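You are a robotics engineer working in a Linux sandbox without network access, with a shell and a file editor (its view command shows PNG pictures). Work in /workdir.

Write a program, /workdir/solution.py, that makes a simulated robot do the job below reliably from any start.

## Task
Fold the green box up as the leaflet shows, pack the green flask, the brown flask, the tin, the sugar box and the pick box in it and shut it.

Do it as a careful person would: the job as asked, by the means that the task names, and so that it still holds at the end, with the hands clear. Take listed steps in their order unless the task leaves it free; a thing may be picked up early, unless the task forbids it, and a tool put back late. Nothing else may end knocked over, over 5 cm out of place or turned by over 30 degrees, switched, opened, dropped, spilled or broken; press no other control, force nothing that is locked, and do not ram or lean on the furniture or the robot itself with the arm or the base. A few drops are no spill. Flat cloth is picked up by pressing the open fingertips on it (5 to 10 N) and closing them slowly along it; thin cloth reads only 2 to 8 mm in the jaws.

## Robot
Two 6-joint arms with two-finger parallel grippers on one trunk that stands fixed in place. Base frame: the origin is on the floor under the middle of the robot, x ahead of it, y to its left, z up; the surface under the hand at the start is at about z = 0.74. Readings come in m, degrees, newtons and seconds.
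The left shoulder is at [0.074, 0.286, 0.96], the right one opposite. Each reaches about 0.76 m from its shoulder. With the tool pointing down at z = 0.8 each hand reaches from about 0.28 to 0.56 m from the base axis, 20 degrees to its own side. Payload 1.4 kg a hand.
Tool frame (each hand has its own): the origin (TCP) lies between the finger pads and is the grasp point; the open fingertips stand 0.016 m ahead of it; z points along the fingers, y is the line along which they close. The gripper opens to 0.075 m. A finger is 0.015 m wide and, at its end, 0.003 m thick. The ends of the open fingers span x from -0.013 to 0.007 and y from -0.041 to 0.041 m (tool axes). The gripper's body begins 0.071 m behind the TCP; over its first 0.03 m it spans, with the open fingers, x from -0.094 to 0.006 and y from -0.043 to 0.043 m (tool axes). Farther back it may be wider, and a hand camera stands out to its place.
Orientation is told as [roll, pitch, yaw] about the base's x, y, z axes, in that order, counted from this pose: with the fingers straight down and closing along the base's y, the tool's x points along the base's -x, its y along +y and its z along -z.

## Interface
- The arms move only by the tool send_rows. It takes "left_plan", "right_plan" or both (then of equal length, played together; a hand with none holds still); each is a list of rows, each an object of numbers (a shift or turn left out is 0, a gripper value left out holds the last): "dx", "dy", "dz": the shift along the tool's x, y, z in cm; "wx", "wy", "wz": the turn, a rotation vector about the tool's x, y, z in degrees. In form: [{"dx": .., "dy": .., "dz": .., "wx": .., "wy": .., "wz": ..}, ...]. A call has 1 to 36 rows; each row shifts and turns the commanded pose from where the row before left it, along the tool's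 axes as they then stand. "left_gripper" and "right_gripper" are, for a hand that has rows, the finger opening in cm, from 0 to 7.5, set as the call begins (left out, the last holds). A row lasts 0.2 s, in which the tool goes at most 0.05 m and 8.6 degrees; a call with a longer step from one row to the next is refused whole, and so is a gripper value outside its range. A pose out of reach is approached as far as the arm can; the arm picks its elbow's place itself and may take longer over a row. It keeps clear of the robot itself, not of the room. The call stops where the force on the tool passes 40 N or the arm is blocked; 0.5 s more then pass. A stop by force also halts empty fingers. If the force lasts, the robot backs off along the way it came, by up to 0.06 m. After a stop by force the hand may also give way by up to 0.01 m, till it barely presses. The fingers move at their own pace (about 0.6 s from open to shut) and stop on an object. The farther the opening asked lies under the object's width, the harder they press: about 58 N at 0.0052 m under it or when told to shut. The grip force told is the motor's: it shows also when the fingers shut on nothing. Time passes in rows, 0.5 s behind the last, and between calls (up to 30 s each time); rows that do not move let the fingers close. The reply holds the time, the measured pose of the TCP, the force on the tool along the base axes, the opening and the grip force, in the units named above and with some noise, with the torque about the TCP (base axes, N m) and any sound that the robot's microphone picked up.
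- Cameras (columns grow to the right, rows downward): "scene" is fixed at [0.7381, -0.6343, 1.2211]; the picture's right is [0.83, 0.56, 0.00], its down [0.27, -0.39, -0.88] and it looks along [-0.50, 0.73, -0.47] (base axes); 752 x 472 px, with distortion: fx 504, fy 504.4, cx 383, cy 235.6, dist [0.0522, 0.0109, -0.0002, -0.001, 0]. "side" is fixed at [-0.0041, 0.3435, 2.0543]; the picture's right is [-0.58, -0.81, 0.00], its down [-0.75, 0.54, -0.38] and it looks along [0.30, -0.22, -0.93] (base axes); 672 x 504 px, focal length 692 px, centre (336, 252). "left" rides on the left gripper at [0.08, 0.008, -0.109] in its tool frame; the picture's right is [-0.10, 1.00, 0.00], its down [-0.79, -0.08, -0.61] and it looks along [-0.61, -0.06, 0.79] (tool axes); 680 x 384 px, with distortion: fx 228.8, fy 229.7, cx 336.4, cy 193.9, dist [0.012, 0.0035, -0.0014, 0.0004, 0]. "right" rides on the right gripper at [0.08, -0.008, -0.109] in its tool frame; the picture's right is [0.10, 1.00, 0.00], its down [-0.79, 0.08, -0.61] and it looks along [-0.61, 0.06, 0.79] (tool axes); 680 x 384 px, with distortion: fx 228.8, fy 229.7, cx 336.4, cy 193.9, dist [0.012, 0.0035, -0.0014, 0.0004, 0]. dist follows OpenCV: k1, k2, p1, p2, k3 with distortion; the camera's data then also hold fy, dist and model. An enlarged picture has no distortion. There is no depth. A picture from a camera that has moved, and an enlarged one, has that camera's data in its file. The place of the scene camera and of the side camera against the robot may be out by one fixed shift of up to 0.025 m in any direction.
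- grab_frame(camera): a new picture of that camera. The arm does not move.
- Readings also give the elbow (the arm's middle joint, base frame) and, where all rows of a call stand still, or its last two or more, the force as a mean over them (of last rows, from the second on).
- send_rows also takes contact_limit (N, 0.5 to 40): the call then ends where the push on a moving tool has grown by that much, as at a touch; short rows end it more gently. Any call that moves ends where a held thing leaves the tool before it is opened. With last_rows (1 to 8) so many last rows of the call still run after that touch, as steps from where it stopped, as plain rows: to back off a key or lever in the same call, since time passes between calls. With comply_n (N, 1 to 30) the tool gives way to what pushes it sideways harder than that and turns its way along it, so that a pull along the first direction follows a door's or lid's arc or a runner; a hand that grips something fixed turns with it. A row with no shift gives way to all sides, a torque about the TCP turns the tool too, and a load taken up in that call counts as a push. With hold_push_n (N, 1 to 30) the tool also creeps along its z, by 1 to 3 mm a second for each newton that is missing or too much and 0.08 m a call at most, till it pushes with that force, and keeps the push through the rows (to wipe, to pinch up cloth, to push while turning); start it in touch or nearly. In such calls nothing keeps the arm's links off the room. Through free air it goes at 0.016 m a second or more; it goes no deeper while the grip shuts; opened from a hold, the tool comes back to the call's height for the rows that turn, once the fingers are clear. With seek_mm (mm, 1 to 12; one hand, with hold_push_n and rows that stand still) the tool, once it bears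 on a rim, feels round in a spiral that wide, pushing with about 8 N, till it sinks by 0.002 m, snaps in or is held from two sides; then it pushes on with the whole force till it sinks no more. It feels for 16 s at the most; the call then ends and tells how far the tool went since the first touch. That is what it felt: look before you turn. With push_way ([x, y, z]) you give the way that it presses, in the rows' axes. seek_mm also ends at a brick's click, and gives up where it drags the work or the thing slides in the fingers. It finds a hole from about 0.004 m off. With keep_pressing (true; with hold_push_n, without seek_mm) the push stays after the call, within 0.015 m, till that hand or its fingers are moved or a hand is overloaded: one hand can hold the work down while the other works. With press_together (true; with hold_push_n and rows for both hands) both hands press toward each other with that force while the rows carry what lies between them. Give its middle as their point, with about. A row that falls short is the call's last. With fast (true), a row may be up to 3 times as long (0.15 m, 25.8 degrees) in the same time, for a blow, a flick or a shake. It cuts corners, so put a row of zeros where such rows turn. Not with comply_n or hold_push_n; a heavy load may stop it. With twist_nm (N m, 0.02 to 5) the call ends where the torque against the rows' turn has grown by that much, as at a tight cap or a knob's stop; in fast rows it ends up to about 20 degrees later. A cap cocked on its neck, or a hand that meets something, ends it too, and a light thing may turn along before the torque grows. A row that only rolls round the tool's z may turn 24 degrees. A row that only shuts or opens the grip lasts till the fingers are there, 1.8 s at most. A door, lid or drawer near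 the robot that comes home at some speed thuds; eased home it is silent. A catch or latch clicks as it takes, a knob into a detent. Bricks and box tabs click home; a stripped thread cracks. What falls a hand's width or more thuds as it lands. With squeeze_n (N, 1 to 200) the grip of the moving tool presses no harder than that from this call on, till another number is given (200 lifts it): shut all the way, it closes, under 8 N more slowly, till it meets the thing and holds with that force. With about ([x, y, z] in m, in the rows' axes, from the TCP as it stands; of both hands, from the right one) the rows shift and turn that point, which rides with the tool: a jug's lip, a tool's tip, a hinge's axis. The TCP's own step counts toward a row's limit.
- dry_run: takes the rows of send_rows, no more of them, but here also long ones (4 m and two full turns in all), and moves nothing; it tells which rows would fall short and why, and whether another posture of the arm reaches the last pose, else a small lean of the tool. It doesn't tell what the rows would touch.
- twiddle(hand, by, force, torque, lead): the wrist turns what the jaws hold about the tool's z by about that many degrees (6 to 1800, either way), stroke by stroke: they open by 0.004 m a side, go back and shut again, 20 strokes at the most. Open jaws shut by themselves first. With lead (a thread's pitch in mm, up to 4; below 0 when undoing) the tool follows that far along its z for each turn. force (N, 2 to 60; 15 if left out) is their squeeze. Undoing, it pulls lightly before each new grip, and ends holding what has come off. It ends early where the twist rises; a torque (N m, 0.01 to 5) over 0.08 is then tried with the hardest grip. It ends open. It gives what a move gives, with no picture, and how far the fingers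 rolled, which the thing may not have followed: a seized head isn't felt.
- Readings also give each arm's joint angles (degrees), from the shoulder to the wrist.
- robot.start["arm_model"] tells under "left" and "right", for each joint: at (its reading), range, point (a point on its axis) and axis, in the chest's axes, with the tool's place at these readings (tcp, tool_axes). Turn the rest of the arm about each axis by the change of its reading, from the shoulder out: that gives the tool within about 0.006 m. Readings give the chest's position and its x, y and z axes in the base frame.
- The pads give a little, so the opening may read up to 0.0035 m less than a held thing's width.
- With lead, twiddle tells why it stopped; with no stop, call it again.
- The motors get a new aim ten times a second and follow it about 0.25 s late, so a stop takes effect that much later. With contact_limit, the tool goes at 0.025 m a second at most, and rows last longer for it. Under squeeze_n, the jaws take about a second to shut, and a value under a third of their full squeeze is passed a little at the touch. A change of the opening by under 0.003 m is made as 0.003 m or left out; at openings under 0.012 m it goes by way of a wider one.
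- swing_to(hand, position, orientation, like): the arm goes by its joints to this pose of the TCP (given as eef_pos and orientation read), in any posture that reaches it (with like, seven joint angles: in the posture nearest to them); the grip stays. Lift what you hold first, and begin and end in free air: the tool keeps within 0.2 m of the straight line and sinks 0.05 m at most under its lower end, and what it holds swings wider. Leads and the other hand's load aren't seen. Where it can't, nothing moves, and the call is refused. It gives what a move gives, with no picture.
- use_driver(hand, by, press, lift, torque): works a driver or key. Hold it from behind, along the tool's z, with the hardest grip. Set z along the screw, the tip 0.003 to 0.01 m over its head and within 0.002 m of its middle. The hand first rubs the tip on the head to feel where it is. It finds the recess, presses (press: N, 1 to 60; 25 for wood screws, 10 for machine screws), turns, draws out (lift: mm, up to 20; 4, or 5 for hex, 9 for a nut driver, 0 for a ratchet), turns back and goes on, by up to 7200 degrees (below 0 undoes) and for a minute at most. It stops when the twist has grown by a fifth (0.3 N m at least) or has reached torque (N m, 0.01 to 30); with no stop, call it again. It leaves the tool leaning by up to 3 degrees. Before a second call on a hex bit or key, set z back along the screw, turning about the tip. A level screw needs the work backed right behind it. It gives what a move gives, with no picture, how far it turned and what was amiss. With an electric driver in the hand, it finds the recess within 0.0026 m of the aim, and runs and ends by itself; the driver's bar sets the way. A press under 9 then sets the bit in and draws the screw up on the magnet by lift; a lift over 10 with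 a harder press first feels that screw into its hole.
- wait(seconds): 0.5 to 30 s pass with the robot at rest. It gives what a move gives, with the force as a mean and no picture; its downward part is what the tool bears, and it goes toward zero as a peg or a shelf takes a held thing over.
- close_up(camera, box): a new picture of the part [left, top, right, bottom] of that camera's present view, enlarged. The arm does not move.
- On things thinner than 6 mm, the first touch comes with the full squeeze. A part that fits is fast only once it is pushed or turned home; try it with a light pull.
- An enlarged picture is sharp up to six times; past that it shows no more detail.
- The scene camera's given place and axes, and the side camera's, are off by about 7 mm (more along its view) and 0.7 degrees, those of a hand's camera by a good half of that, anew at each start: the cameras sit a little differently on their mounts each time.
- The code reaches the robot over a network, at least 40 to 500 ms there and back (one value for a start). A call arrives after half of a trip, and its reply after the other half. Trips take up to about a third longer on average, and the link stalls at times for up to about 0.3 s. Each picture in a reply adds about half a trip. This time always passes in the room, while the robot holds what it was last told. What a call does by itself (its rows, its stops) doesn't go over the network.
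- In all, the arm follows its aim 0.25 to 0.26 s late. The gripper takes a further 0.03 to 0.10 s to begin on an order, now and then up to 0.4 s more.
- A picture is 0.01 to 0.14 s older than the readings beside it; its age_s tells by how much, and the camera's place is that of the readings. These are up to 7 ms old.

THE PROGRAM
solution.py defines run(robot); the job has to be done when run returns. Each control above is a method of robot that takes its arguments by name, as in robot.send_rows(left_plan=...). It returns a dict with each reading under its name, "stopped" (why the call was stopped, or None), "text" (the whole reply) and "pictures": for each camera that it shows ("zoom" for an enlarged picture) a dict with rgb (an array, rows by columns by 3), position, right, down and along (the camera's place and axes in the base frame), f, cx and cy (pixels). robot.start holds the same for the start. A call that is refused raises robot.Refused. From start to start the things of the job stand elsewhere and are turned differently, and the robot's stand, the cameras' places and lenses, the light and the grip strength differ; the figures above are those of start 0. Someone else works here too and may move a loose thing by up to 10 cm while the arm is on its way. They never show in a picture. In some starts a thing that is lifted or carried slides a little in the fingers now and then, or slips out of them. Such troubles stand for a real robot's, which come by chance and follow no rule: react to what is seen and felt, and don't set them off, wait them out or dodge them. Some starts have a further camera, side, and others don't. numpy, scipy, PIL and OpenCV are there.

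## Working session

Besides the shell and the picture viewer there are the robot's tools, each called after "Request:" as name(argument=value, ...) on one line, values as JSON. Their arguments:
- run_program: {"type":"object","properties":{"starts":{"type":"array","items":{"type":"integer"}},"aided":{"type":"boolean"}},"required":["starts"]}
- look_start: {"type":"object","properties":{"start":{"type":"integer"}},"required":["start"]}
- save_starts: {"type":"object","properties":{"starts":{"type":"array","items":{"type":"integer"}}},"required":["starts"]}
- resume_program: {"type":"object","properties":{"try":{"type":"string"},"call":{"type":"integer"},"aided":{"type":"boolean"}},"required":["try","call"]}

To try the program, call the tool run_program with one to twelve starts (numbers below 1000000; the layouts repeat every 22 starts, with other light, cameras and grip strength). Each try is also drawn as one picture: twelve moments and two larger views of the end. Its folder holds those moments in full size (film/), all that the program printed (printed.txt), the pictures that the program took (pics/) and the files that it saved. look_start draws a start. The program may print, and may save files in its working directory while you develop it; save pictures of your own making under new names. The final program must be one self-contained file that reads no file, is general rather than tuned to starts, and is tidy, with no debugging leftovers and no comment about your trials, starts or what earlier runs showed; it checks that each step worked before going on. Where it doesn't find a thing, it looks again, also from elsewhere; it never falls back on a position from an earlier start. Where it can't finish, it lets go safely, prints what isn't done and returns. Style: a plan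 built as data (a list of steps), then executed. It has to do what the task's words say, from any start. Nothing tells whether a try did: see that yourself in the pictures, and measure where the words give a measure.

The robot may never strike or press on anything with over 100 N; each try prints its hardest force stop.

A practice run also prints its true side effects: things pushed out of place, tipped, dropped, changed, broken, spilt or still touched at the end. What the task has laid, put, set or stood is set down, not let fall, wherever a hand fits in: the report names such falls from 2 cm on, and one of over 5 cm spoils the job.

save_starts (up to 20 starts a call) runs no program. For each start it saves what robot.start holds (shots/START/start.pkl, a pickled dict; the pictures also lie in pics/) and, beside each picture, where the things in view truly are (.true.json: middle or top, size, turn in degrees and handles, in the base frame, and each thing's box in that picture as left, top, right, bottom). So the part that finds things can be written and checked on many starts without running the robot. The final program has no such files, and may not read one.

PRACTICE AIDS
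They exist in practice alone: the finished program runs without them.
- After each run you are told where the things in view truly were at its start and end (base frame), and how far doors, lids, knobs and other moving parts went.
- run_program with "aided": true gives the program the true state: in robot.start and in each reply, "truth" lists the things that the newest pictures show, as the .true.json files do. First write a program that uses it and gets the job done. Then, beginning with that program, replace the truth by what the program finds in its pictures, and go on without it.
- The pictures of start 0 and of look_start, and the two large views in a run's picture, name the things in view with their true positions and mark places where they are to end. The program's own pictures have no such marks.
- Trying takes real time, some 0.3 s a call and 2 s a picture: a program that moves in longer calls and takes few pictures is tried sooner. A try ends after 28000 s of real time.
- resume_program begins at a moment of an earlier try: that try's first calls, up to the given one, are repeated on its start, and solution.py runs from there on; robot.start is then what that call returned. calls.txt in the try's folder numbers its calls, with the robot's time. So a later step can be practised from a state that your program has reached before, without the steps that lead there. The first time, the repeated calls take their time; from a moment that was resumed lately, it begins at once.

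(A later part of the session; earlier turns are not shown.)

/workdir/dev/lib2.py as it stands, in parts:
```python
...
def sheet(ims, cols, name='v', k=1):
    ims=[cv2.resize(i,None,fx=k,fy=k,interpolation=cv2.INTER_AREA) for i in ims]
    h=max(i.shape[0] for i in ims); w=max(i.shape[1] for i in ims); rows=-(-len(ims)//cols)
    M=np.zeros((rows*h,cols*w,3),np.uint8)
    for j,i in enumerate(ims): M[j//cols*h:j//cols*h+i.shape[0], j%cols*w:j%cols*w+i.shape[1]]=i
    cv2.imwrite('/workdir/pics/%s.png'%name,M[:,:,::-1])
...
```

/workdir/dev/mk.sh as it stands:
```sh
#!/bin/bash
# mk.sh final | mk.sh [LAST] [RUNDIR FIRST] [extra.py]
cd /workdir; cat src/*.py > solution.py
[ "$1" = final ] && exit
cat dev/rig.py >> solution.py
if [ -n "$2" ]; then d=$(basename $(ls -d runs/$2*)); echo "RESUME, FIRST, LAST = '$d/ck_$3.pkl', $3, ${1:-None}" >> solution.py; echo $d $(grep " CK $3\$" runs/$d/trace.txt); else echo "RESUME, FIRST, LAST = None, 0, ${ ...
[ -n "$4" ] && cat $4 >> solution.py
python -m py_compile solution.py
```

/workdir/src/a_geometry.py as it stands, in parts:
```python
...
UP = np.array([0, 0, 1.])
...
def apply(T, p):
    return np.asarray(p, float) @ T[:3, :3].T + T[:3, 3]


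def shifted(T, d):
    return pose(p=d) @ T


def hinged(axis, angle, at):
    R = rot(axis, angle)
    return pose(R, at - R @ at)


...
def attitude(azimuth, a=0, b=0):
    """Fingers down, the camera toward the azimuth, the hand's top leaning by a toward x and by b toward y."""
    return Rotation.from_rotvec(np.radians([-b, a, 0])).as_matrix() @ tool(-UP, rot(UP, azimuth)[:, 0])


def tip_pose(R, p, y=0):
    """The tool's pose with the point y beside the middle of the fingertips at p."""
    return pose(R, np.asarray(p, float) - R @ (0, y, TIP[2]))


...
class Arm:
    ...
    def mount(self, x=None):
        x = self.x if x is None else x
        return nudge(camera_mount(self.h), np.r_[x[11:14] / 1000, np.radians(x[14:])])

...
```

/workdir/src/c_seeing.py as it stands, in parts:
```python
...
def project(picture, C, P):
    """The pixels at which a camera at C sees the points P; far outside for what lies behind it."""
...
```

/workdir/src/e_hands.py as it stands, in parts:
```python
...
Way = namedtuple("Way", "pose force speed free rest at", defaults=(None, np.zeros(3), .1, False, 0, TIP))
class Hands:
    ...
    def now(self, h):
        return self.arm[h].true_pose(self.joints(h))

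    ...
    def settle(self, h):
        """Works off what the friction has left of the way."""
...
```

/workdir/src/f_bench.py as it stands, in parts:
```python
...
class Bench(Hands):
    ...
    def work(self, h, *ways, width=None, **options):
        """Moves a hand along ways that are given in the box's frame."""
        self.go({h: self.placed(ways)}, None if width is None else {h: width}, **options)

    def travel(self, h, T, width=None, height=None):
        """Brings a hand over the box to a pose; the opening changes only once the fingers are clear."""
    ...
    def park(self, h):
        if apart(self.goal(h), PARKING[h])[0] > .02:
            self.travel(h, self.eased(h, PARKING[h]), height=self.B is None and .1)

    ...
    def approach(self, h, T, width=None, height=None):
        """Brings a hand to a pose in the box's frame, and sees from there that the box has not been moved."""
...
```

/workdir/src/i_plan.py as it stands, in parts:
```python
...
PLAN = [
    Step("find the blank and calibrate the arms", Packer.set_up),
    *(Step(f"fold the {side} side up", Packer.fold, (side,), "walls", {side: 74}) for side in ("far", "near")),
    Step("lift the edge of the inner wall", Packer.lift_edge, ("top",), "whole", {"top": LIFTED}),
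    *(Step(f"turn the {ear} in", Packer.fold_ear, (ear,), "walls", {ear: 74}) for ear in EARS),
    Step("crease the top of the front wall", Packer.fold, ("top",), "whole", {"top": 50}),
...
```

```bash
cd /workdir && cat dev/lib2.py | head -60; ls runs/067_start5/pics | head -40; ls runs/072_start5/ runs/072_start5/pics; cat runs/072_start5/calls.txt | tail -3 | cut -c1-200
```

```text
import os, sys, glob, pickle, time, json
for f in sorted(glob.glob('/workdir/src/[a-d]_*.py')): exec(compile(open(f).read(), f, 'exec'))
np.set_printoptions(precision=4, suppress=True, linewidth=170)
def sheet(ims, cols, name='v', k=1):
    ims=[cv2.resize(i,None,fx=k,fy=k,interpolation=cv2.INTER_AREA) for i in ims]
    h=max(i.shape[0] for i in ims); w=max(i.shape[1] for i in ims); rows=-(-len(ims)//cols)
    M=np.zeros((rows*h,cols*w,3),np.uint8)
    for j,i in enumerate(ims): M[j//cols*h:j//cols*h+i.shape[0], j%cols*w:j%cols*w+i.shape[1]]=i
    cv2.imwrite('/workdir/pics/%s.png'%name,M[:,:,::-1])
def last(k=1): return sorted(glob.glob('/workdir/runs/*'))[-k]
def load(d=None):
    d=d or last(); d=d if os.path.isdir(d) else glob.glob('/workdir/runs/'+d+'*')[0]
    return pickle.load(open(d+'/log.pkl','rb'))
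def true_name(n): return n[10:].replace("left", "far").replace("right", "near").replace("lid wing", "wing").replace("lid flap", "flap").replace(" side", "").replace("wall top", "top").replace(" wall", "")
def truth(l):
    T=l.get("truth",[]); b=[t for t in T if t["name"]=="green box"]
    return (planar(*b[0]["centre"][:2],.7414,b[0]["yaw"]+180) if b else None), {true_name(t["name"]):t["now"] for t in T if "now" in t}
def draw(s, C, B, angles, reach=3):
    im=(s.picture['rgb']*(.6+.4*s.open[...,None])).astype(np.uint8)
    i,P,slope,off,clear=s.edges(C,frames(B,angles),reach)
    for (x,y),o,c in zip(project(s.picture,C,P),off,clear): cv2.circle(im,(int(round(x)),int(round(y))),1,(255,255,0) if c>.3 and abs(o)<1.3 else (255,0,255),-1)
    return im
def shots(d):
    d=glob.glob('/workdir/runs/'+d+'*')[0]; S=pickle.load(open(d+'/shots.pkl','rb'))
    files=sorted(glob.glob(d+'/pics/*.png'),key=lambda f:int(os.path.basename(f).split('_')[0]))[-len(S):]
    for s,f in zip(S,files): s['file']=f; assert s['camera'] in f,(f,s['camera'])
    return {s['n']:s for s in S}
def sight_of(s): return Sight({**s['picture'],'rgb':cv2.imread(s['file'])[:,:,::-1].copy()},s['C'],[apply(T,p) for T,w in s['hands'] for p in hand_hulls(w)]+([apply(s['B']@X,GOODS[n].hull) for n,X in s.get('packed',{}).items()]+([apply(s['hands'][HANDS.index(s['carried'][0])][0]@s['carried'][2],GOODS[s['carried'][1]].hull)] if s.get('carried') else []) if 'changed' in s else []))
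000_left.json
000_left.png
000_right.json
000_right.png
000_scene.json
000_scene.png
000_side.json
000_side.png
001_scene.json
001_scene.png
003_left.json
003_left.png
006_left.json
006_left.png
008_left.json
008_left.png
011_left.json
011_left.png
015_left.json
015_left.png
021_left.json
021_left.png
023_left.json
023_left.png
026_left.json
026_left.png
028_left.json
028_left.png
031_left.json
031_left.png
034_left.json
034_left.png
036_left.json
036_left.png
039_left.json
039_left.png
043_right.json
043_right.png
045_right.json
045_right.png
runs/072_start5/:
calls.txt
ck_10.pkl
ck_9.pkl
film
film.png
pics
printed.txt
shots.pkl
solution.py
trace.txt

runs/072_start5/pics:
200_left.json
200_left.png
202_left.json
202_left.png
220_left.json
220_left.png
222_left.json
222_left.png
235_left.json
235_left.png
238_left.json
238_left.png
222 536.6 s send_rows
223 537.8 s send_rows
224 539.4 s send_rows
```

```bash
cd /workdir && cat > dev/x3.py <<'E'
def peek(self):
    self.park("right")
    ims = []
    for T in (tip_pose(attitude(270), (.05, .045, .03)), tip_pose(attitude(270, 0, 0), (-.03, .045, .03))):
        self.travel("left", self.B @ T, 0)
        P = self.robot.grab_frame(camera="left")["pictures"]["left"]
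        C = self.now("left") @ self.arm["left"].mount()
        x, y = project(P, C, apply(self.B, np.array([[np.sign(T[0, 3]) * .06, .075, .003]])))[0]
        box = [int(max(0, x - 70)), int(max(0, y - 40)), int(min(680, x + 70)), int(min(384, y + 40))]
        self.robot.close_up(camera="left", box=box)
    print([(t["name"], t["centre"], t.get("now"), t.get("size")) for t in self.robot.truth if any(k in t["name"] for k in ("inner", "top", "front wall"))], self.tB[:3, 3])
PLAN[10] = PLAN[10]._replace(action=peek, arguments=(), least={})
E
grep -n "def attitude" -A6 src/a_geometry.py; grep -n "^Step\|def carry_out" -A22 src/i_plan.py | head -90; dev/mk.sh 11 072_start5 10 dev/x3.py
```

```text
95:def attitude(azimuth, a=0, b=0):
96-    """Fingers down, the camera toward the azimuth, the hand's top leaning by a toward x and by b toward y."""
97-    return Rotation.from_rotvec(np.radians([-b, a, 0])).as_matrix() @ tool(-UP, rot(UP, azimuth)[:, 0])
98-
99-
100-def tip_pose(R, p, y=0):
101-    """The tool's pose with the point y beside the middle of the fingertips at p."""
4:Step = namedtuple("Step", "what action arguments view least", defaults=((), "whole", {}))
5-EARS = ("far front ear", "near front ear", "near back ear", "far back ear")
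6-PLAN = [
7-    Step("find the blank and calibrate the arms", Packer.set_up),
8-    *(Step(f"fold the {side} side up", Packer.fold, (side,), "walls", {side: 74}) for side in ("far", "near")),
9-    Step("lift the edge of the inner wall", Packer.lift_edge, ("top",), "whole", {"top": LIFTED}),
10-    *(Step(f"turn the {ear} in", Packer.fold_ear, (ear,), "walls", {ear: 74}) for ear in EARS),
11-    Step("crease the top of the front wall", Packer.fold, ("top",), "whole", {"top": 50}),
12-    Step("roll the front wall in and lock it", Packer.lock_front, (), "whole", {"front": 80}),
13-    *(Step(f"press the {ear} square", Packer.square_ear, (ear,), "walls", {ear: 78}) for ear in EARS[2:]),
14-    *(Step(f"fold the {wing} in", Packer.fold, (wing,), "wings", {wing: 76}) for wing in ("far wing", "near wing")),
15-    Step("fold the flap in", Packer.fold, ("flap",), "flap", {"flap": 55}),
16-    Step("fold the back wall up", Packer.fold_back, (), "whole", {"back": 15}),
17-    Step("raise the lid", Packer.raise_lid, (), "whole", {"back": 33, "lid": -9}),
18-    *(Step(f"pack the {name}", Packer.pack, (name,), "walls") for name in GOODS),
19-    Step("shut the lid", Packer.shut_lid, (), "whole", {"back": 82, "lid": 84})]
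20-TRIES = 4
21-
22-
23-class Job(Packer):
24-    """Carries out steps, beginning each anew when it goes wrong."""
25-
26-    def back_off(self):
--
44:    def carry_out(self, step):
45-        for attempt in range(TRIES):
46-            try:
47-                if attempt:
48-                    self.back_off()
49-                    if step is not PLAN[0]:
50-                        self.survey(step.view, *step.least)
51-                step.action(self, *step.arguments)
52-                if all(self.angles[name] >= least for name, least in step.least.items()):
53-                    return True
54-                raise Trouble("the fold does not stay")
55-            except (Trouble, self.robot.Refused) as trouble:
56-                print(f"Trying to {step.what}: {trouble}")
57-                self.body += .012 * ("body" in str(trouble))
58-        return False
59-
60-
61-def run(robot):
62-    job = Job(robot)
63-    for i, step in enumerate(PLAN):
64-        if not job.carry_out(step):
65-            print("Not done: " + "; ".join(step.what for step in PLAN[i:]))
66-            break
072_start5 224 mark CK 10
```

```bash
cd /workdir && sed -i 's/(.05, .045, .03)/(.015, .03, .025)/; s/(-.03, .045, .03)/(-.015, .03, .025)/' dev/x3.py && dev/mk.sh 11 072_start5 10 dev/x3.py
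```

```text
072_start5 224 mark CK 10
```

Request:
resume_program(try="072_start5", call=224, aided=true)

```text
start 5: the program ran to its end; ended at 556 s after 8 calls; force stops 0; side effects: none; picture: runs/073_start5/film.png
truly, at the start (base frame, m): green box middle [0.377, 0.145, 0.741], turned 174.0 degrees; green flask middle [0.343, -0.379, 0.758], turned -93.0 degrees; green box inside top [0.377, 0.143, 0.743], turned 174.0 degrees; brown flask middle [0.267, -0.375, 0.758], turned -93.0 degrees; tin middle [0.481, -0.341, 0.757], turned -93.0 degrees; sugar box middle [0.477, -0.431, 0.758], turned -93.0 degrees; pick box middle [0.412, -0.383, 0.757], turned -93.0 degrees; green box right lid wing middle [0.231, -0.055, 0.741], turned to 0.0 degrees (shut 90.0, open 0.0); green box right back ear middle [0.233, 0.053, 0.741], turned to 0.0 degrees (shut 90.0, open 0.0); green box lid middle [0.353, -0.065, 0.741], turned to 0.0 degrees (shut 90.0, open 0.0); green box back wall middle [0.365, 0.037, 0.741], turned to -0.0 degrees (shut 90.0, open 0.0); green box right side middle [0.245, 0.159, 0.741], turned to 0.0 degrees (shut 90.0, open 0.0); green box lid flap middle [0.342, -0.163, 0.741], turned to 0.0 degrees (shut 90.0, open 0.0); green box left lid wing middle [0.474, -0.082, 0.741], turned to 0.0 degrees (shut 90.0, open 0.0); kit goods board middle [0.374, -0.381, 0.744], turned -93.0 degrees; green box left back ear middle [0.497, 0.023, 0.741], turned to 0.0 degrees (shut 90.0, open 0.0)
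truly, at the end (base frame, m): green box middle [0.388, 0.349, 0.741], turned 178.0 degrees; green flask middle [0.343, -0.379, 0.758], turned -93.0 degrees; green box inside top [0.388, 0.347, 0.743], turned 178.0 degrees; brown flask middle [0.267, -0.375, 0.758], turned -93.0 degrees; tin middle [0.481, -0.341, 0.757], turned -93.0 degrees; sugar box middle [0.477, -0.431, 0.758], turned -93.0 degrees; pick box middle [0.412, -0.383, 0.757], turned -93.0 degrees; green box inner wall middle [0.39, 0.423, 0.771], turned to 107.3 degrees (shut 90.0, open 0.0); green box wall top middle [0.391, 0.427, 0.796], turned to 70.1 degrees (shut 90.0, open 0.0); green box front wall middle [0.391, 0.43, 0.768], turned to 89.7 degrees (shut 90.0, open 0.0); green box right front ear middle [0.313, 0.429, 0.768], turned to 89.6 degrees (shut 90.0, open 0.0); green box right side middle [0.281, 0.352, 0.768], turned to 89.3 degrees (shut 90.0, open 0.0); green box left front ear middle [0.468, 0.425, 0.769], turned to 89.6 degrees (shut 90.0, open 0.0); green box left side middle [0.495, 0.345, 0.768], turned to 88.3 degrees (shut 90.0, open 0.0); green box right back ear middle [0.308, 0.27, 0.768], turned to 84.9 degrees (shut 90.0, open 0.0); green box back wall middle [0.385, 0.24, 0.741], turned to 0.0 degrees (shut 90.0, open 0.0)
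truly, parts that move: green box right lid wing turns from 90 (shut) to 0 (open) degrees: 0 at the start, 0 to 0.1 on the way, 0.1 at the end; green box right back ear turns from 90 (shut) to 0 (open) degrees: 0 at the start, 0 to 85.2 on the way, 84.9 at the end; green box lid turns from 90 (shut) to 0 (open) degrees: 0 at the start, 0 to 5 on the way, 0 at the end; green box back wall turns from 90 (shut) to 0 (open) degrees: -0 at the start, -0 to -0 on the way, 0 at the end; green box right side turns from 90 (shut) to 0 (open) degrees: 0 at the start, 0 to 90.5 on the way, 89.3 at the end; green box lid flap turns from 90 (shut) to 0 (open) degrees: 0 at the start, 0 to 0.1 on the way, 0.1 at the end; green box left lid wing turns from 90 (shut) to 0 (open) degrees: 0 at the start, 0 to 0.1 on the way, 0.1 at the end; green box left back ear turns from 90 (shut) to 0 (open) degrees: 0 at the start, 0 to 83.2 on the way, 83.2 at the end
[('green box inner wall', [0.39, 0.423, 0.771], 107.3, None), ('green box wall top', [0.391, 0.427, 0.796], 70.1, None), ('green box front wall', [0.391, 0.43, 0.768], 89.7, None)] [0.388  0.349  0.7414]
calls 232 sim 556 real 14
```

```bash
cd /workdir && ls runs/073_start5/pics; python -c "
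exec(open('dev/lib2.py').read())
F=sorted(glob.glob('runs/073_start5/pics/*.png'))[-4:]
sheet([cv2.imread(f)[:,:,::-1] for f in F],2)"
```

```text
272_left.json
272_left.png
273_zoom.json
273_zoom.png
275_left.json
275_left.png
276_zoom.json
276_zoom.png
```

View /workdir/pics/v.png

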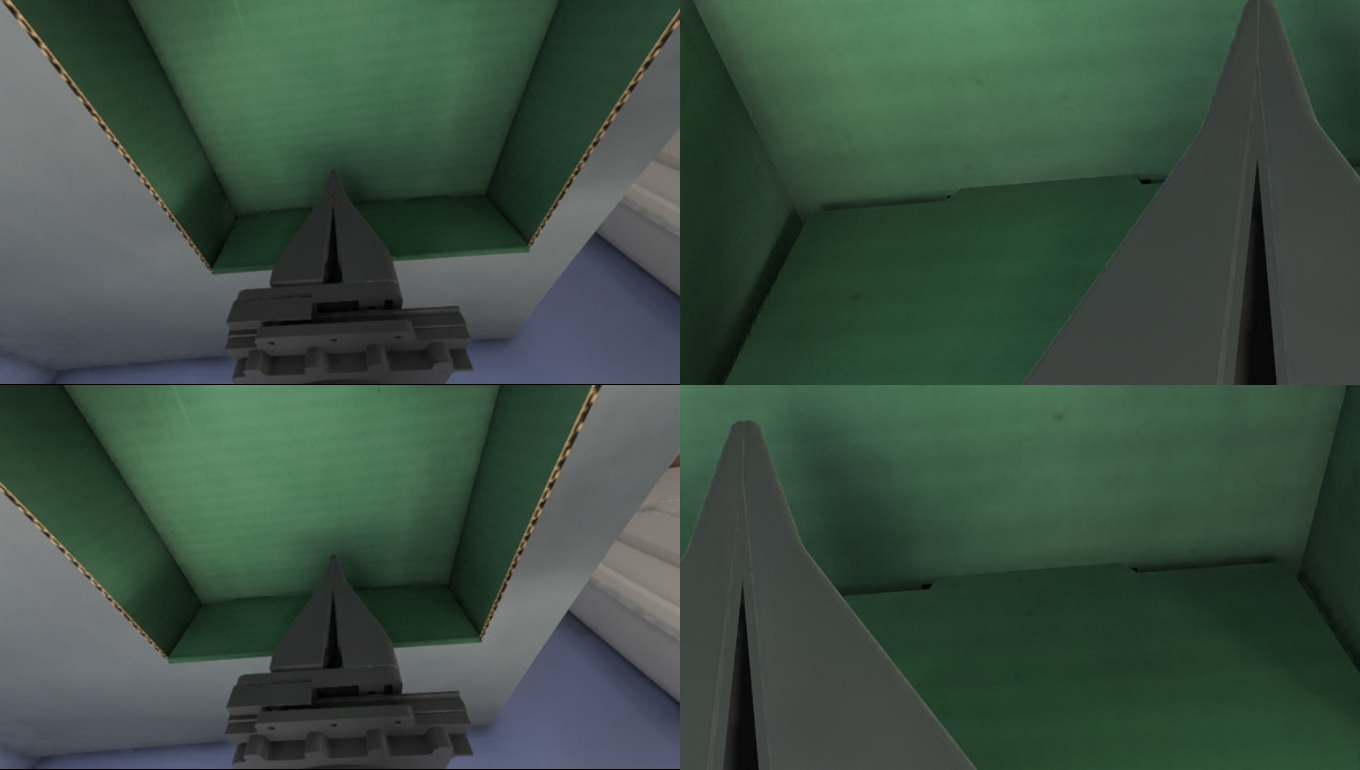

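```bash
cd /workdir
cat > dev/x3.py <<'E'
def nip(self):
    def at(width, z, down=0, rest=0):
        T = tip_pose(attitude(180), (-.005, .0785, z))
        return Way(T, np.array([0, 0, -down]), .06, rest=rest)
    say = lambda: self.say("ANG", *[round(self.tA[k], 1) for k in ("front", "top", "inner")])
    self.approach("left", at(0, .075).pose, .03)
    self.work("left", at(0, .006))
    self.work("left", at(0, .006, rest=6), width=0, squeeze_n=15); say()
    self.work("left", at(0, .006, rest=4), width=0, squeeze_n=8); say()
    self.work("left", at(0, .006, rest=4), width=0, squeeze_n=4); say()
    self.work("left", at(0, .002, 5, rest=3), width=0, squeeze_n=4); say()
    self.work("left", at(0, .002, 1, rest=4), width=0, squeeze_n=2); say()
    self.work("left", Way(rest=2), at(0, .075), width=.03, squeeze_n=200); say()
    for u in (0,):
        T = tip_pose(attitude(90, 0, 0), (u, .0765, .057))
        self.work("left", Way(shifted(T, .015 * UP)), width=.075); self.settle("left")
        self.work("left", Way(T, speed=.03), Way(force=-12 * UP, rest=1)); say()
        self.work("left", Way(force=-22 * UP, rest=1)); say()
        self.work("left", Way(), Way(shifted(T, .015 * UP))); say()
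PLAN[10] = PLAN[10]._replace(action=nip, arguments=(), least={})
E
dev/mk.sh 11 072_start5 10 dev/x3.py
```

```text
072_start5 224 mark CK 10
```

Request:
resume_program(try="072_start5", call=224, aided=true)

```text
start 5: the program ran to its end; ended at 567 s after 15 calls; force stops 0; side effects: kit box lid is still touched; picture: runs/074_start5/film.png
truly, at the start (base frame, m): green box middle [0.377, 0.145, 0.741], turned 174.0 degrees; green flask middle [0.343, -0.379, 0.758], turned -93.0 degrees; green box inside top [0.377, 0.143, 0.743], turned 174.0 degrees; brown flask middle [0.267, -0.375, 0.758], turned -93.0 degrees; tin middle [0.481, -0.341, 0.757], turned -93.0 degrees; sugar box middle [0.477, -0.431, 0.758], turned -93.0 degrees; pick box middle [0.412, -0.383, 0.757], turned -93.0 degrees; green box right lid wing middle [0.231, -0.055, 0.741], turned to 0.0 degrees (shut 90.0, open 0.0); green box right back ear middle [0.233, 0.053, 0.741], turned to 0.0 degrees (shut 90.0, open 0.0); green box lid middle [0.353, -0.065, 0.741], turned to 0.0 degrees (shut 90.0, open 0.0); green box back wall middle [0.365, 0.037, 0.741], turned to -0.0 degrees (shut 90.0, open 0.0); green box right side middle [0.245, 0.159, 0.741], turned to 0.0 degrees (shut 90.0, open 0.0); green box lid flap middle [0.342, -0.163, 0.741], turned to 0.0 degrees (shut 90.0, open 0.0); green box left lid wing middle [0.474, -0.082, 0.741], turned to 0.0 degrees (shut 90.0, open 0.0); kit goods board middle [0.374, -0.381, 0.744], turned -93.0 degrees; green box left back ear middle [0.497, 0.023, 0.741], turned to 0.0 degrees (shut 90.0, open 0.0)
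truly, at the end (base frame, m): green box middle [0.388, 0.349, 0.742], turned 178.0 degrees; green flask middle [0.343, -0.379, 0.758], turned -93.0 degrees; green box inside top [0.388, 0.348, 0.743], turned 178.0 degrees; brown flask middle [0.267, -0.375, 0.758], turned -93.0 degrees; tin middle [0.481, -0.341, 0.757], turned -93.0 degrees; sugar box middle [0.477, -0.431, 0.758], turned -93.0 degrees; pick box middle [0.412, -0.383, 0.757], turned -93.0 degrees; green box wall top middle [0.391, 0.428, 0.795], turned to 86.2 degrees (shut 90.0, open 0.0); green box lid flap middle [0.379, 0.04, 0.741], turned to 0.1 degrees (shut 90.0, open 0.0); green box inner wall middle [0.391, 0.424, 0.769], turned to 93.0 degrees (shut 90.0, open 0.0); green box front wall middle [0.391, 0.431, 0.768], turned to 89.5 degrees (shut 90.0, open 0.0); green box lid middle [0.382, 0.138, 0.741], turned to 0.0 degrees (shut 90.0, open 0.0); green box left front ear middle [0.468, 0.425, 0.769], turned to 89.6 degrees (shut 90.0, open 0.0); green box right lid wing middle [0.259, 0.138, 0.742], turned to 0.1 degrees (shut 90.0, open 0.0); green box left side middle [0.495, 0.346, 0.768], turned to 89.0 degrees (shut 90.0, open 0.0); green box right side middle [0.281, 0.353, 0.768], turned to 89.0 degrees (shut 90.0, open 0.0)
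truly, parts that move: green box right lid wing turns from 90 (shut) to 0 (open) degrees: 0 at the start, 0 to 0.1 on the way, 0.1 at the end; green box right back ear turns from 90 (shut) to 0 (open) degrees: 0 at the start, 0 to 0 on the way, 0 at the end; green box lid turns from 90 (shut) to 0 (open) degrees: 0 at the start, 0 to 0.8 on the way, 0 at the end; green box back wall turns from 90 (shut) to 0 (open) degrees: -0 at the start, -0 to -0 on the way, -0 at the end; green box right side turns from 90 (shut) to 0 (open) degrees: 0 at the start, 0 to 89.3 on the way, 89 at the end; green box lid flap turns from 90 (shut) to 0 (open) degrees: 0 at the start, 0 to 0.1 on the way, 0.1 at the end; green box left lid wing turns from 90 (shut) to 0 (open) degrees: 0 at the start, 0 to 0.1 on the way, 0.1 at the end; green box left back ear turns from 90 (shut) to 0 (open) degrees: 0 at the start, 0 to 0 on the way, 0 at the end
calls 239 sim 567 real 41
```

```bash
cd /workdir && cat runs/074_start5/trace.txt | cut -c1-130
```

```text
224 run STEP 10 press the near back ear square
225 approach L -51 79 103 e 4 2 -0 F -1 -1 2 w12/0 box -1 -1 0   
226 approach L -9 79 74 e -4 0 -1 F 1 -0 1 w30/0 box -1 -1 0   
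227 approach LOOK n134 s0.85 c0.98 k1 B 387 348 -2 box -0 -3 -0  
228 approach L -6 80 74 e -1 1 -1 F 0 -0 1 w30/0 box -0 -3 -0   
229 nip L -7 79 5 e -2 1 -1 F 0 -0 1 w30/0 box -0 -3 -0   
230 nip L -6 78 4 e -1 -0 -2 F 0 0 2 w10/11 box -0 -3 -0   
230 nip ANG 89.9 69.5 109.1
231 nip L -6 78 4 e -1 -0 -2 F 0 0 2 w10/10 box -0 -3 -0   
231 nip ANG 89.9 69.5 109.1
232 nip L -6 79 4 e -1 0 -2 F 0 -0 2 w9/36 box -0 -3 -0 top=73  
232 nip ANG 89.9 72.6 107.6
233 nip L -7 78 4 e -2 -1 2 F 0 0 -5 w9/35 box -0 -3 -0   
233 nip ANG 89.9 72.6 107.6
234 nip L -7 78 4 e -2 -0 2 F 0 0 -1 w9/34 box -0 -3 -0   
234 nip ANG 89.9 72.7 107.5
235 nip L -4 80 75 e 1 1 0 F -0 -0 1 w30/0 box -0 -3 -0 top=77 inner=102  
235 nip ANG 89.6 77.0 102.0
236 nip L -1 76 71 e -1 -1 -1 F 0 0 1 w75/0 box -0 -3 -0   
237 nip L -3 75 55 e -3 -2 -2 F -0 -0 -10 w75/0 box -0 -3 -0 top=80 inner=99 click, click 
237 nip ANG 89.6 80.5 98.6
238 nip L -4 73 53 e -4 -3 -4 F -0 -0 -21 w75/0 box -0 -3 -0 top=84 inner=95  
238 nip ANG 89.6 84.5 94.6
239 nip L 2 77 70 e 2 0 -2 F -0 -0 2 w75/0 box -0 -3 -0 top=86 inner=93  
239 nip ANG 89.5 86.2 93.0
239 mark CK 11
```

```bash
cd /workdir && cat > dev/x3.py <<'E'
def nip(self):
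    def at(lean, z=.004, down=0, rest=0):
        T = hinged((1, 0, 0), lean, np.array([0, .0785, .028])) @ tip_pose(attitude(180), (-.005, .0785, z))
        return Way(T, np.array([0, 0, -down]), .06, rest=rest)
    say = lambda: self.say("ANG", *[round(self.tA[k], 1) for k in ("front", "top", "inner")])
    self.approach("left", at(0, .075).pose, .03)
    self.work("left", at(0))
    self.work("left", at(0, rest=1), width=.014); say()
    for lean in (5, 7, 9, 11, 9, 7, 5, 3):
        self.work("left", at(lean, down=max(0, lean - 5), rest=1)); say()
    self.work("left", at(0), at(0, .075), width=.03, squeeze_n=200); say()
PLAN[10] = PLAN[10]._replace(action=nip, arguments=(), least={})
E
grep -n "def hinged" -A5 src/a_geometry.py; dev/mk.sh 11 072_start5 10 dev/x3.py
```

```text
68:def hinged(axis, angle, at):
69-    R = rot(axis, angle)
70-    return pose(R, at - R @ at)
71-
72-
73-def nudge(T, d):
072_start5 224 mark CK 10
```

Request:
resume_program(try="072_start5", call=224, aided=true)

```text
start 5: the program ran to its end; ended at 560 s after 16 calls; force stops 0; side effects: kit box lid is still touched; picture: runs/075_start5/film.png
truly, at the start (base frame, m): green box middle [0.377, 0.145, 0.741], turned 174.0 degrees; green flask middle [0.343, -0.379, 0.758], turned -93.0 degrees; green box inside top [0.377, 0.143, 0.743], turned 174.0 degrees; brown flask middle [0.267, -0.375, 0.758], turned -93.0 degrees; tin middle [0.481, -0.341, 0.757], turned -93.0 degrees; sugar box middle [0.477, -0.431, 0.758], turned -93.0 degrees; pick box middle [0.412, -0.383, 0.757], turned -93.0 degrees; green box right lid wing middle [0.231, -0.055, 0.741], turned to 0.0 degrees (shut 90.0, open 0.0); green box right back ear middle [0.233,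 0.053, 0.741], turned to 0.0 degrees (shut 90.0, open 0.0); green box lid middle [0.353, -0.065, 0.741], turned to 0.0 degrees (shut 90.0, open 0.0); green box back wall middle [0.365, 0.037, 0.741], turned to -0.0 degrees (shut 90.0, open 0.0); green box right side middle [0.245, 0.159, 0.741], turned to 0.0 degrees (shut 90.0, open 0.0); green box lid flap middle [0.342, -0.163, 0.741], turned to 0.0 degrees (shut 90.0, open 0.0); green box left lid wing middle [0.474, -0.082, 0.741], turned to 0.0 degrees (shut 90.0, open 0.0); kit goods board middle [0.374, -0.381, 0.744], turned -93.0 degrees; green box left back ear middle [0.497, 0.023, 0.741], turned to 0.0 degrees (shut 90.0, open 0.0)
truly, at the end (base frame, m): green box middle [0.388, 0.349, 0.742], turned 178.0 degrees; green flask middle [0.343, -0.379, 0.758], turned -93.0 degrees; green box inside top [0.388, 0.348, 0.743], turned 178.0 degrees; brown flask middle [0.267, -0.375, 0.758], turned -93.0 degrees; tin middle [0.481, -0.341, 0.757], turned -93.0 degrees; sugar box middle [0.477, -0.431, 0.758], turned -93.0 degrees; pick box middle [0.412, -0.383, 0.757], turned -93.0 degrees; green box wall top middle [0.391, 0.428, 0.796], turned to 70.0 degrees (shut 90.0, open 0.0); green box lid flap middle [0.379, 0.04, 0.741], turned to 0.1 degrees (shut 90.0, open 0.0); green box lid middle [0.382, 0.138, 0.741], turned to -0.0 degrees (shut 90.0, open 0.0); green box inner wall middle [0.391, 0.423, 0.771], turned to 106.6 degrees (shut 90.0, open 0.0); green box front wall middle [0.391, 0.431, 0.768], turned to 89.6 degrees (shut 90.0, open 0.0); green box left front ear middle [0.469, 0.425, 0.769], turned to 89.6 degrees (shut 90.0, open 0.0); green box right lid wing middle [0.259, 0.139,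 0.742], turned to 0.1 degrees (shut 90.0, open 0.0); green box right side middle [0.281, 0.353, 0.768], turned to 88.3 degrees (shut 90.0, open 0.0); green box left side middle [0.496, 0.346, 0.768], turned to 88.3 degrees (shut 90.0, open 0.0)
truly, parts that move: green box right lid wing turns from 90 (shut) to 0 (open) degrees: 0 at the start, 0 to 0.1 on the way, 0.1 at the end; green box right back ear turns from 90 (shut) to 0 (open) degrees: 0 at the start, 0 to 0 on the way, 0 at the end; green box lid turns from 90 (shut) to 0 (open) degrees: 0 at the start, 0 to 0 on the way, -0 at the end; green box back wall turns from 90 (shut) to 0 (open) degrees: -0 at the start, -0 to -0 on the way, -0 at the end; green box right side turns from 90 (shut) to 0 (open) degrees: 0 at the start, 0 to 89.3 on the way, 88.3 at the end; green box lid flap turns from 90 (shut) to 0 (open) degrees: 0 at the start, 0 to 0.1 on the way, 0.1 at the end; green box left lid wing turns from 90 (shut) to 0 (open) degrees: 0 at the start, 0 to 0.1 on the way, 0.1 at the end; green box left back ear turns from 90 (shut) to 0 (open) degrees: 0 at the start, 0 to 0 on the way, 0 at the end
calls 240 sim 560 real 31
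```

```bash
cd /workdir && cat runs/075_start5/trace.txt | cut -c1-130
```

```text
224 run STEP 10 press the near back ear square
225 approach L -51 79 103 e 4 2 -0 F -1 -1 2 w12/0 box -1 -1 0   
226 approach L -9 79 74 e -4 0 -1 F 1 -0 1 w30/0 box -1 -1 0   
227 approach LOOK n134 s0.85 c0.98 k1 B 387 348 -2 box -0 -3 -0  
228 approach L -6 79 74 e -1 1 -1 F 0 -0 1 w30/0 box -0 -3 -0   
229 nip L -7 79 3 e -2 0 -1 F 0 -0 1 w30/0 box -0 -3 -0   
230 nip L -6 78 3 e -1 -0 -1 F 0 0 2 w14/1 box -0 -3 -0   
230 nip ANG 89.7 69.9 106.9
231 nip L -5 77 4 e -0 -4 0 F 0 1 0 w14/0 box -0 -3 -0   
231 nip ANG 89.7 69.9 106.9
232 nip L -5 77 4 e -0 -4 0 F 0 1 0 w14/4 box -0 -3 -0   
232 nip ANG 89.7 69.9 106.9
233 nip L -5 77 4 e -0 -5 0 F 0 1 -2 w15/5 box -0 -3 -0   
233 nip ANG 90.5 68.8 107.9
234 nip L -5 77 4 e -0 -6 -0 F 0 1 -4 w16/10 box -0 -3 -0   
234 nip ANG 90.5 68.8 107.9
235 nip L -6 79 4 e -1 -3 -0 F 0 0 -2 w15/8 box -0 -3 -0   
235 nip ANG 90.5 68.7 107.9
236 nip L -7 79 4 e -2 -3 -1 F 0 0 0 w14/3 box -0 -3 -0   
236 nip ANG 90.2 69.0 107.7
237 nip L -6 78 4 e -1 -3 -0 F - w14/0 box -0 -3 -0 near=88  stopped in row 2 (left hand): the held thing left the tool; the comma
238 nip L -7 78 4 e -2 -2 -0 F 0 0 -0 w14/1 box -0 -3 -0   
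238 nip ANG 89.7 69.8 107.0
239 nip L -7 78 4 e -2 -2 -0 F 0 0 -1 w14/0 box -0 -3 -0   
239 nip ANG 89.7 69.8 106.9
240 nip L -4 80 77 e 1 2 2 F 0 -0 -1 w30/0 box -0 -3 -0   
240 nip ANG 89.7 70.0 106.6
240 mark CK 11
```

```bash
cd /workdir && cat > dev/x3.py <<'E'
def nip(self):
    def at(lean, z=.006, down=0, rest=0):
        T = hinged((1, 0, 0), lean, np.array([0, .0785, .01])) @ tip_pose(attitude(180), (-.005, .0785, z))
        return Way(T, np.array([0, 0, -down]), .06, rest=rest)
    say = lambda: self.say("ANG", *[round(self.tA[k], 1) for k in ("front", "top", "inner")])
    self.approach("left", at(0, .075).pose, .03)
    self.work("left", at(0))
    self.work("left", at(0, rest=6), width=0, squeeze_n=22); say()
    self.work("left", at(0, down=10, rest=1)); say()
    self.work("left", at(0, down=20, rest=2)); say()
    for lean in (5, 10, 15):
        self.work("left", at(lean, down=20, rest=1)); say()
    self.work("left", Way(force=-8 * UP, rest=1), at(5), at(0, .075), width=.03, squeeze_n=200); say()
PLAN[10] = PLAN[10]._replace(action=nip, arguments=(), least={})
E
dev/mk.sh 11 072_start5 10 dev/x3.py
```

```text
072_start5 224 mark CK 10
```

Request:
resume_program(try="072_start5", call=224, aided=true)

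```text
start 5: the program ran to its end; ended at 595 s after 30 calls; force stops 1, the hardest at 40 N; side effects: none; picture: runs/076_start5/film.png
truly, at the start (base frame, m): green box middle [0.377, 0.145, 0.741], turned 174.0 degrees; green flask middle [0.343, -0.379, 0.758], turned -93.0 degrees; green box inside top [0.377, 0.143, 0.743], turned 174.0 degrees; brown flask middle [0.267, -0.375, 0.758], turned -93.0 degrees; tin middle [0.481, -0.341, 0.757], turned -93.0 degrees; sugar box middle [0.477, -0.431, 0.758], turned -93.0 degrees; pick box middle [0.412, -0.383, 0.757], turned -93.0 degrees; green box right lid wing middle [0.231, -0.055, 0.741], turned to 0.0 degrees (shut 90.0, open 0.0); green box right back ear middle [0.233, 0.053, 0.741], turned to 0.0 degrees (shut 90.0, open 0.0); green box lid middle [0.353, -0.065, 0.741], turned to 0.0 degrees (shut 90.0, open 0.0); green box back wall middle [0.365, 0.037, 0.741], turned to -0.0 degrees (shut 90.0, open 0.0); green box right side middle [0.245, 0.159, 0.741], turned to 0.0 degrees (shut 90.0, open 0.0); green box lid flap middle [0.342, -0.163, 0.741], turned to 0.0 degrees (shut 90.0, open 0.0); green box left lid wing middle [0.474, -0.082, 0.741], turned to 0.0 degrees (shut 90.0, open 0.0); kit goods board middle [0.374, -0.381, 0.744], turned -93.0 degrees; green box left back ear middle [0.497, 0.023, 0.741], turned to 0.0 degrees (shut 90.0, open 0.0)
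truly, at the end (base frame, m): green box middle [0.388, 0.339, 0.742], turned 178.0 degrees; green flask middle [0.343, -0.379, 0.758], turned -93.0 degrees; green box inside top [0.388, 0.337, 0.743], turned 178.0 degrees; brown flask middle [0.267, -0.375, 0.758], turned -93.0 degrees; tin middle [0.481, -0.341, 0.757], turned -93.0 degrees; sugar box middle [0.477, -0.431, 0.758], turned -93.0 degrees; pick box middle [0.412, -0.383, 0.757], turned -93.0 degrees; green box wall top middle [0.391, 0.418, 0.795], turned to 80.3 degrees (shut 90.0, open 0.0); green box inner wall middle [0.391, 0.414, 0.77], turned to 98.8 degrees (shut 90.0, open 0.0); green box front wall middle [0.391, 0.421, 0.768], turned to 89.5 degrees (shut 90.0, open 0.0); green box right side middle [0.282, 0.342, 0.768], turned to 89.4 degrees (shut 90.0, open 0.0); green box left side middle [0.495, 0.336, 0.768], turned to 88.8 degrees (shut 90.0, open 0.0); green box right back ear middle [0.308, 0.261, 0.768], turned to 84.8 degrees (shut 90.0, open 0.0); green box left back ear middle [0.464, 0.255, 0.769], turned to 83.1 degrees (shut 90.0, open 0.0); green box back wall middle [0.385, 0.231, 0.741], turned to -0.0 degrees (shut 90.0, open 0.0); kit goods board middle [0.374, -0.381, 0.744], turned -93.0 degrees
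truly, parts that move: green box right lid wing turns from 90 (shut) to 0 (open) degrees: 0 at the start, 0 to 0.1 on the way, 0.1 at the end; green box right back ear turns from 90 (shut) to 0 (open) degrees: 0 at the start, 0 to 84.9 on the way, 84.8 at the end; green box lid turns from 90 (shut) to 0 (open) degrees: 0 at the start, 0 to 0.3 on the way, 0 at the end; green box back wall turns from 90 (shut) to 0 (open) degrees: -0 at the start, -0.1 to -0 on the way, -0 at the end; green box right side turns from 90 (shut) to 0 (open) degrees: 0 at the start, 0 to 89.4 on the way, 89.4 at the end; green box lid flap turns from 90 (shut) to 0 (open) degrees: 0 at the start, 0 to 0.1 on the way, 0.1 at the end; green box left lid wing turns from 90 (shut) to 0 (open) degrees: 0 at the start, 0 to 0.1 on the way, 0.1 at the end; green box left back ear turns from 90 (shut) to 0 (open) degrees: 0 at the start, 0 to 83.1 on the way, 83.1 at the end
Trying to press the near back ear square: stopped in row 2 (left hand): the force on the tool passed its limit at 40 N (the readings are from after the stop); the commanded pose is now the measured one
calls 254 sim 595 real 69
```

```bash
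cd /workdir && cat runs/076_start5/trace.txt | cut -c1-130 | tail -16
```

```text
247 nip L -8 77 6 e -3 -2 -0 F 0 0 0 w30/0 box 2 -4 -0   
248 nip L -8 77 5 e -3 -1 -1 F 0 0 1 w9/24 box 2 -5 1   
248 nip ANG 89.7 79.1 101.3
249 nip L -8 77 4 e -3 -2 -2 F 0 0 -8 w9/24 box 2 -5 1   
249 nip ANG 89.7 79.1 101.2
250 nip L -8 76 3 e -3 -2 -3 F 0 0 -18 w9/24 box 2 -5 1   
250 nip ANG 89.7 79.1 101.2
251 nip L -7 75 3 e -2 -4 -3 F -1 -0 -19 w9/25 box 2 -5 1   
251 nip ANG 90.4 79.4 101.0
252 nip L -8 71 3 e -3 -8 -3 F -0 -1 -20 w10/30 box 1 -9 -0   
252 nip ANG 90.5 79.7 100.7
253 nip L -8 64 3 e -3 -15 -3 F -1 -0 -21 w12/26 box 1 -17 -0   
253 nip ANG 90.5 80.4 100.1
254 nip L -1 80 76 e 4 1 1 F -0 -0 -2 w30/0 box 2 -11 -0 inner=99  
254 nip ANG 89.5 80.3 98.8
254 mark CK 11
```

```bash
cd /workdir && cat runs/076_start5/trace.txt | cut -c1-130 | head -26 | tail -22
```

```text
228 approach L -5 79 74 e -0 1 -1 F 0 -0 1 w30/0 box 0 -3 -0   
229 nip L -7 79 5 e -2 0 -1 F 0 -0 2 w30/0 box 0 -3 -0   
230 nip L -7 78 4 e -2 -0 -2 F 0 -0 2 w9/36 box 0 -3 -0   
230 nip ANG 89.9 70.9 109.2
231 nip L -7 78 3 e -2 -0 -3 F 0 -0 -7 w9/36 box 0 -3 -0   
231 nip ANG 89.9 71.0 109.2
232 nip L -7 78 3 e -2 -1 -3 F 0 -0 -18 w9/36 box 0 -3 -0   
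232 nip ANG 89.9 71.1 109.1
233 nip L -6 76 3 e -1 -3 -3 F -1 -1 -19 w9/37 box 0 -3 -0 top=74 inner=106  
233 nip ANG 90.4 74.4 105.9
234 nip L -6 77 2 e -1 -2 -4 F -0 -2 -19 w11/24 box 0 -3 -0 top=79 inner=101  
234 nip ANG 90.5 79.0 101.4
235 nip L -6 80 5 e -1 0 -2 F - w14/24 box 0 -3 -0  click, click stopped in row 2 (left hand): the force on the tool passed its li
236 back_off L -5 82 53 e 0 3 -2 F -0 -1 0 w34/0 box 0 -3 -0   
237 park L -90 123 198 e -1 3 -1 F 0 -1 1 w34/0 box 0 -3 -0   
238 anchor L -90 122 200 e -0 2 1 F 0 -0 -1 w34/0 box 0 -3 -0   
239 back_off R -24 -263 51 e -3 0 -2 F 1 0 -0 w20/0 box 1 -6 -0   
240 park R -37 -649 211 e 0 0 3 F 0 0 -2 w20/0 box 1 -6 -0   
241 anchor R -40 -650 209 e -3 -1 -0 F 0 1 0 w20/0 box 1 -6 -0   
242 survey L 3 30 212 e 3 -0 2 F 0 0 -1 w0/42 box 1 -6 -0   
243 survey LOOK n210 s0.85 c0.96 k1 B 387 339 -2 box -0 2 0  
244 approach L -7 77 75 e -2 -1 -0 F 0 0 0 w30/0 box -0 2 0   
```

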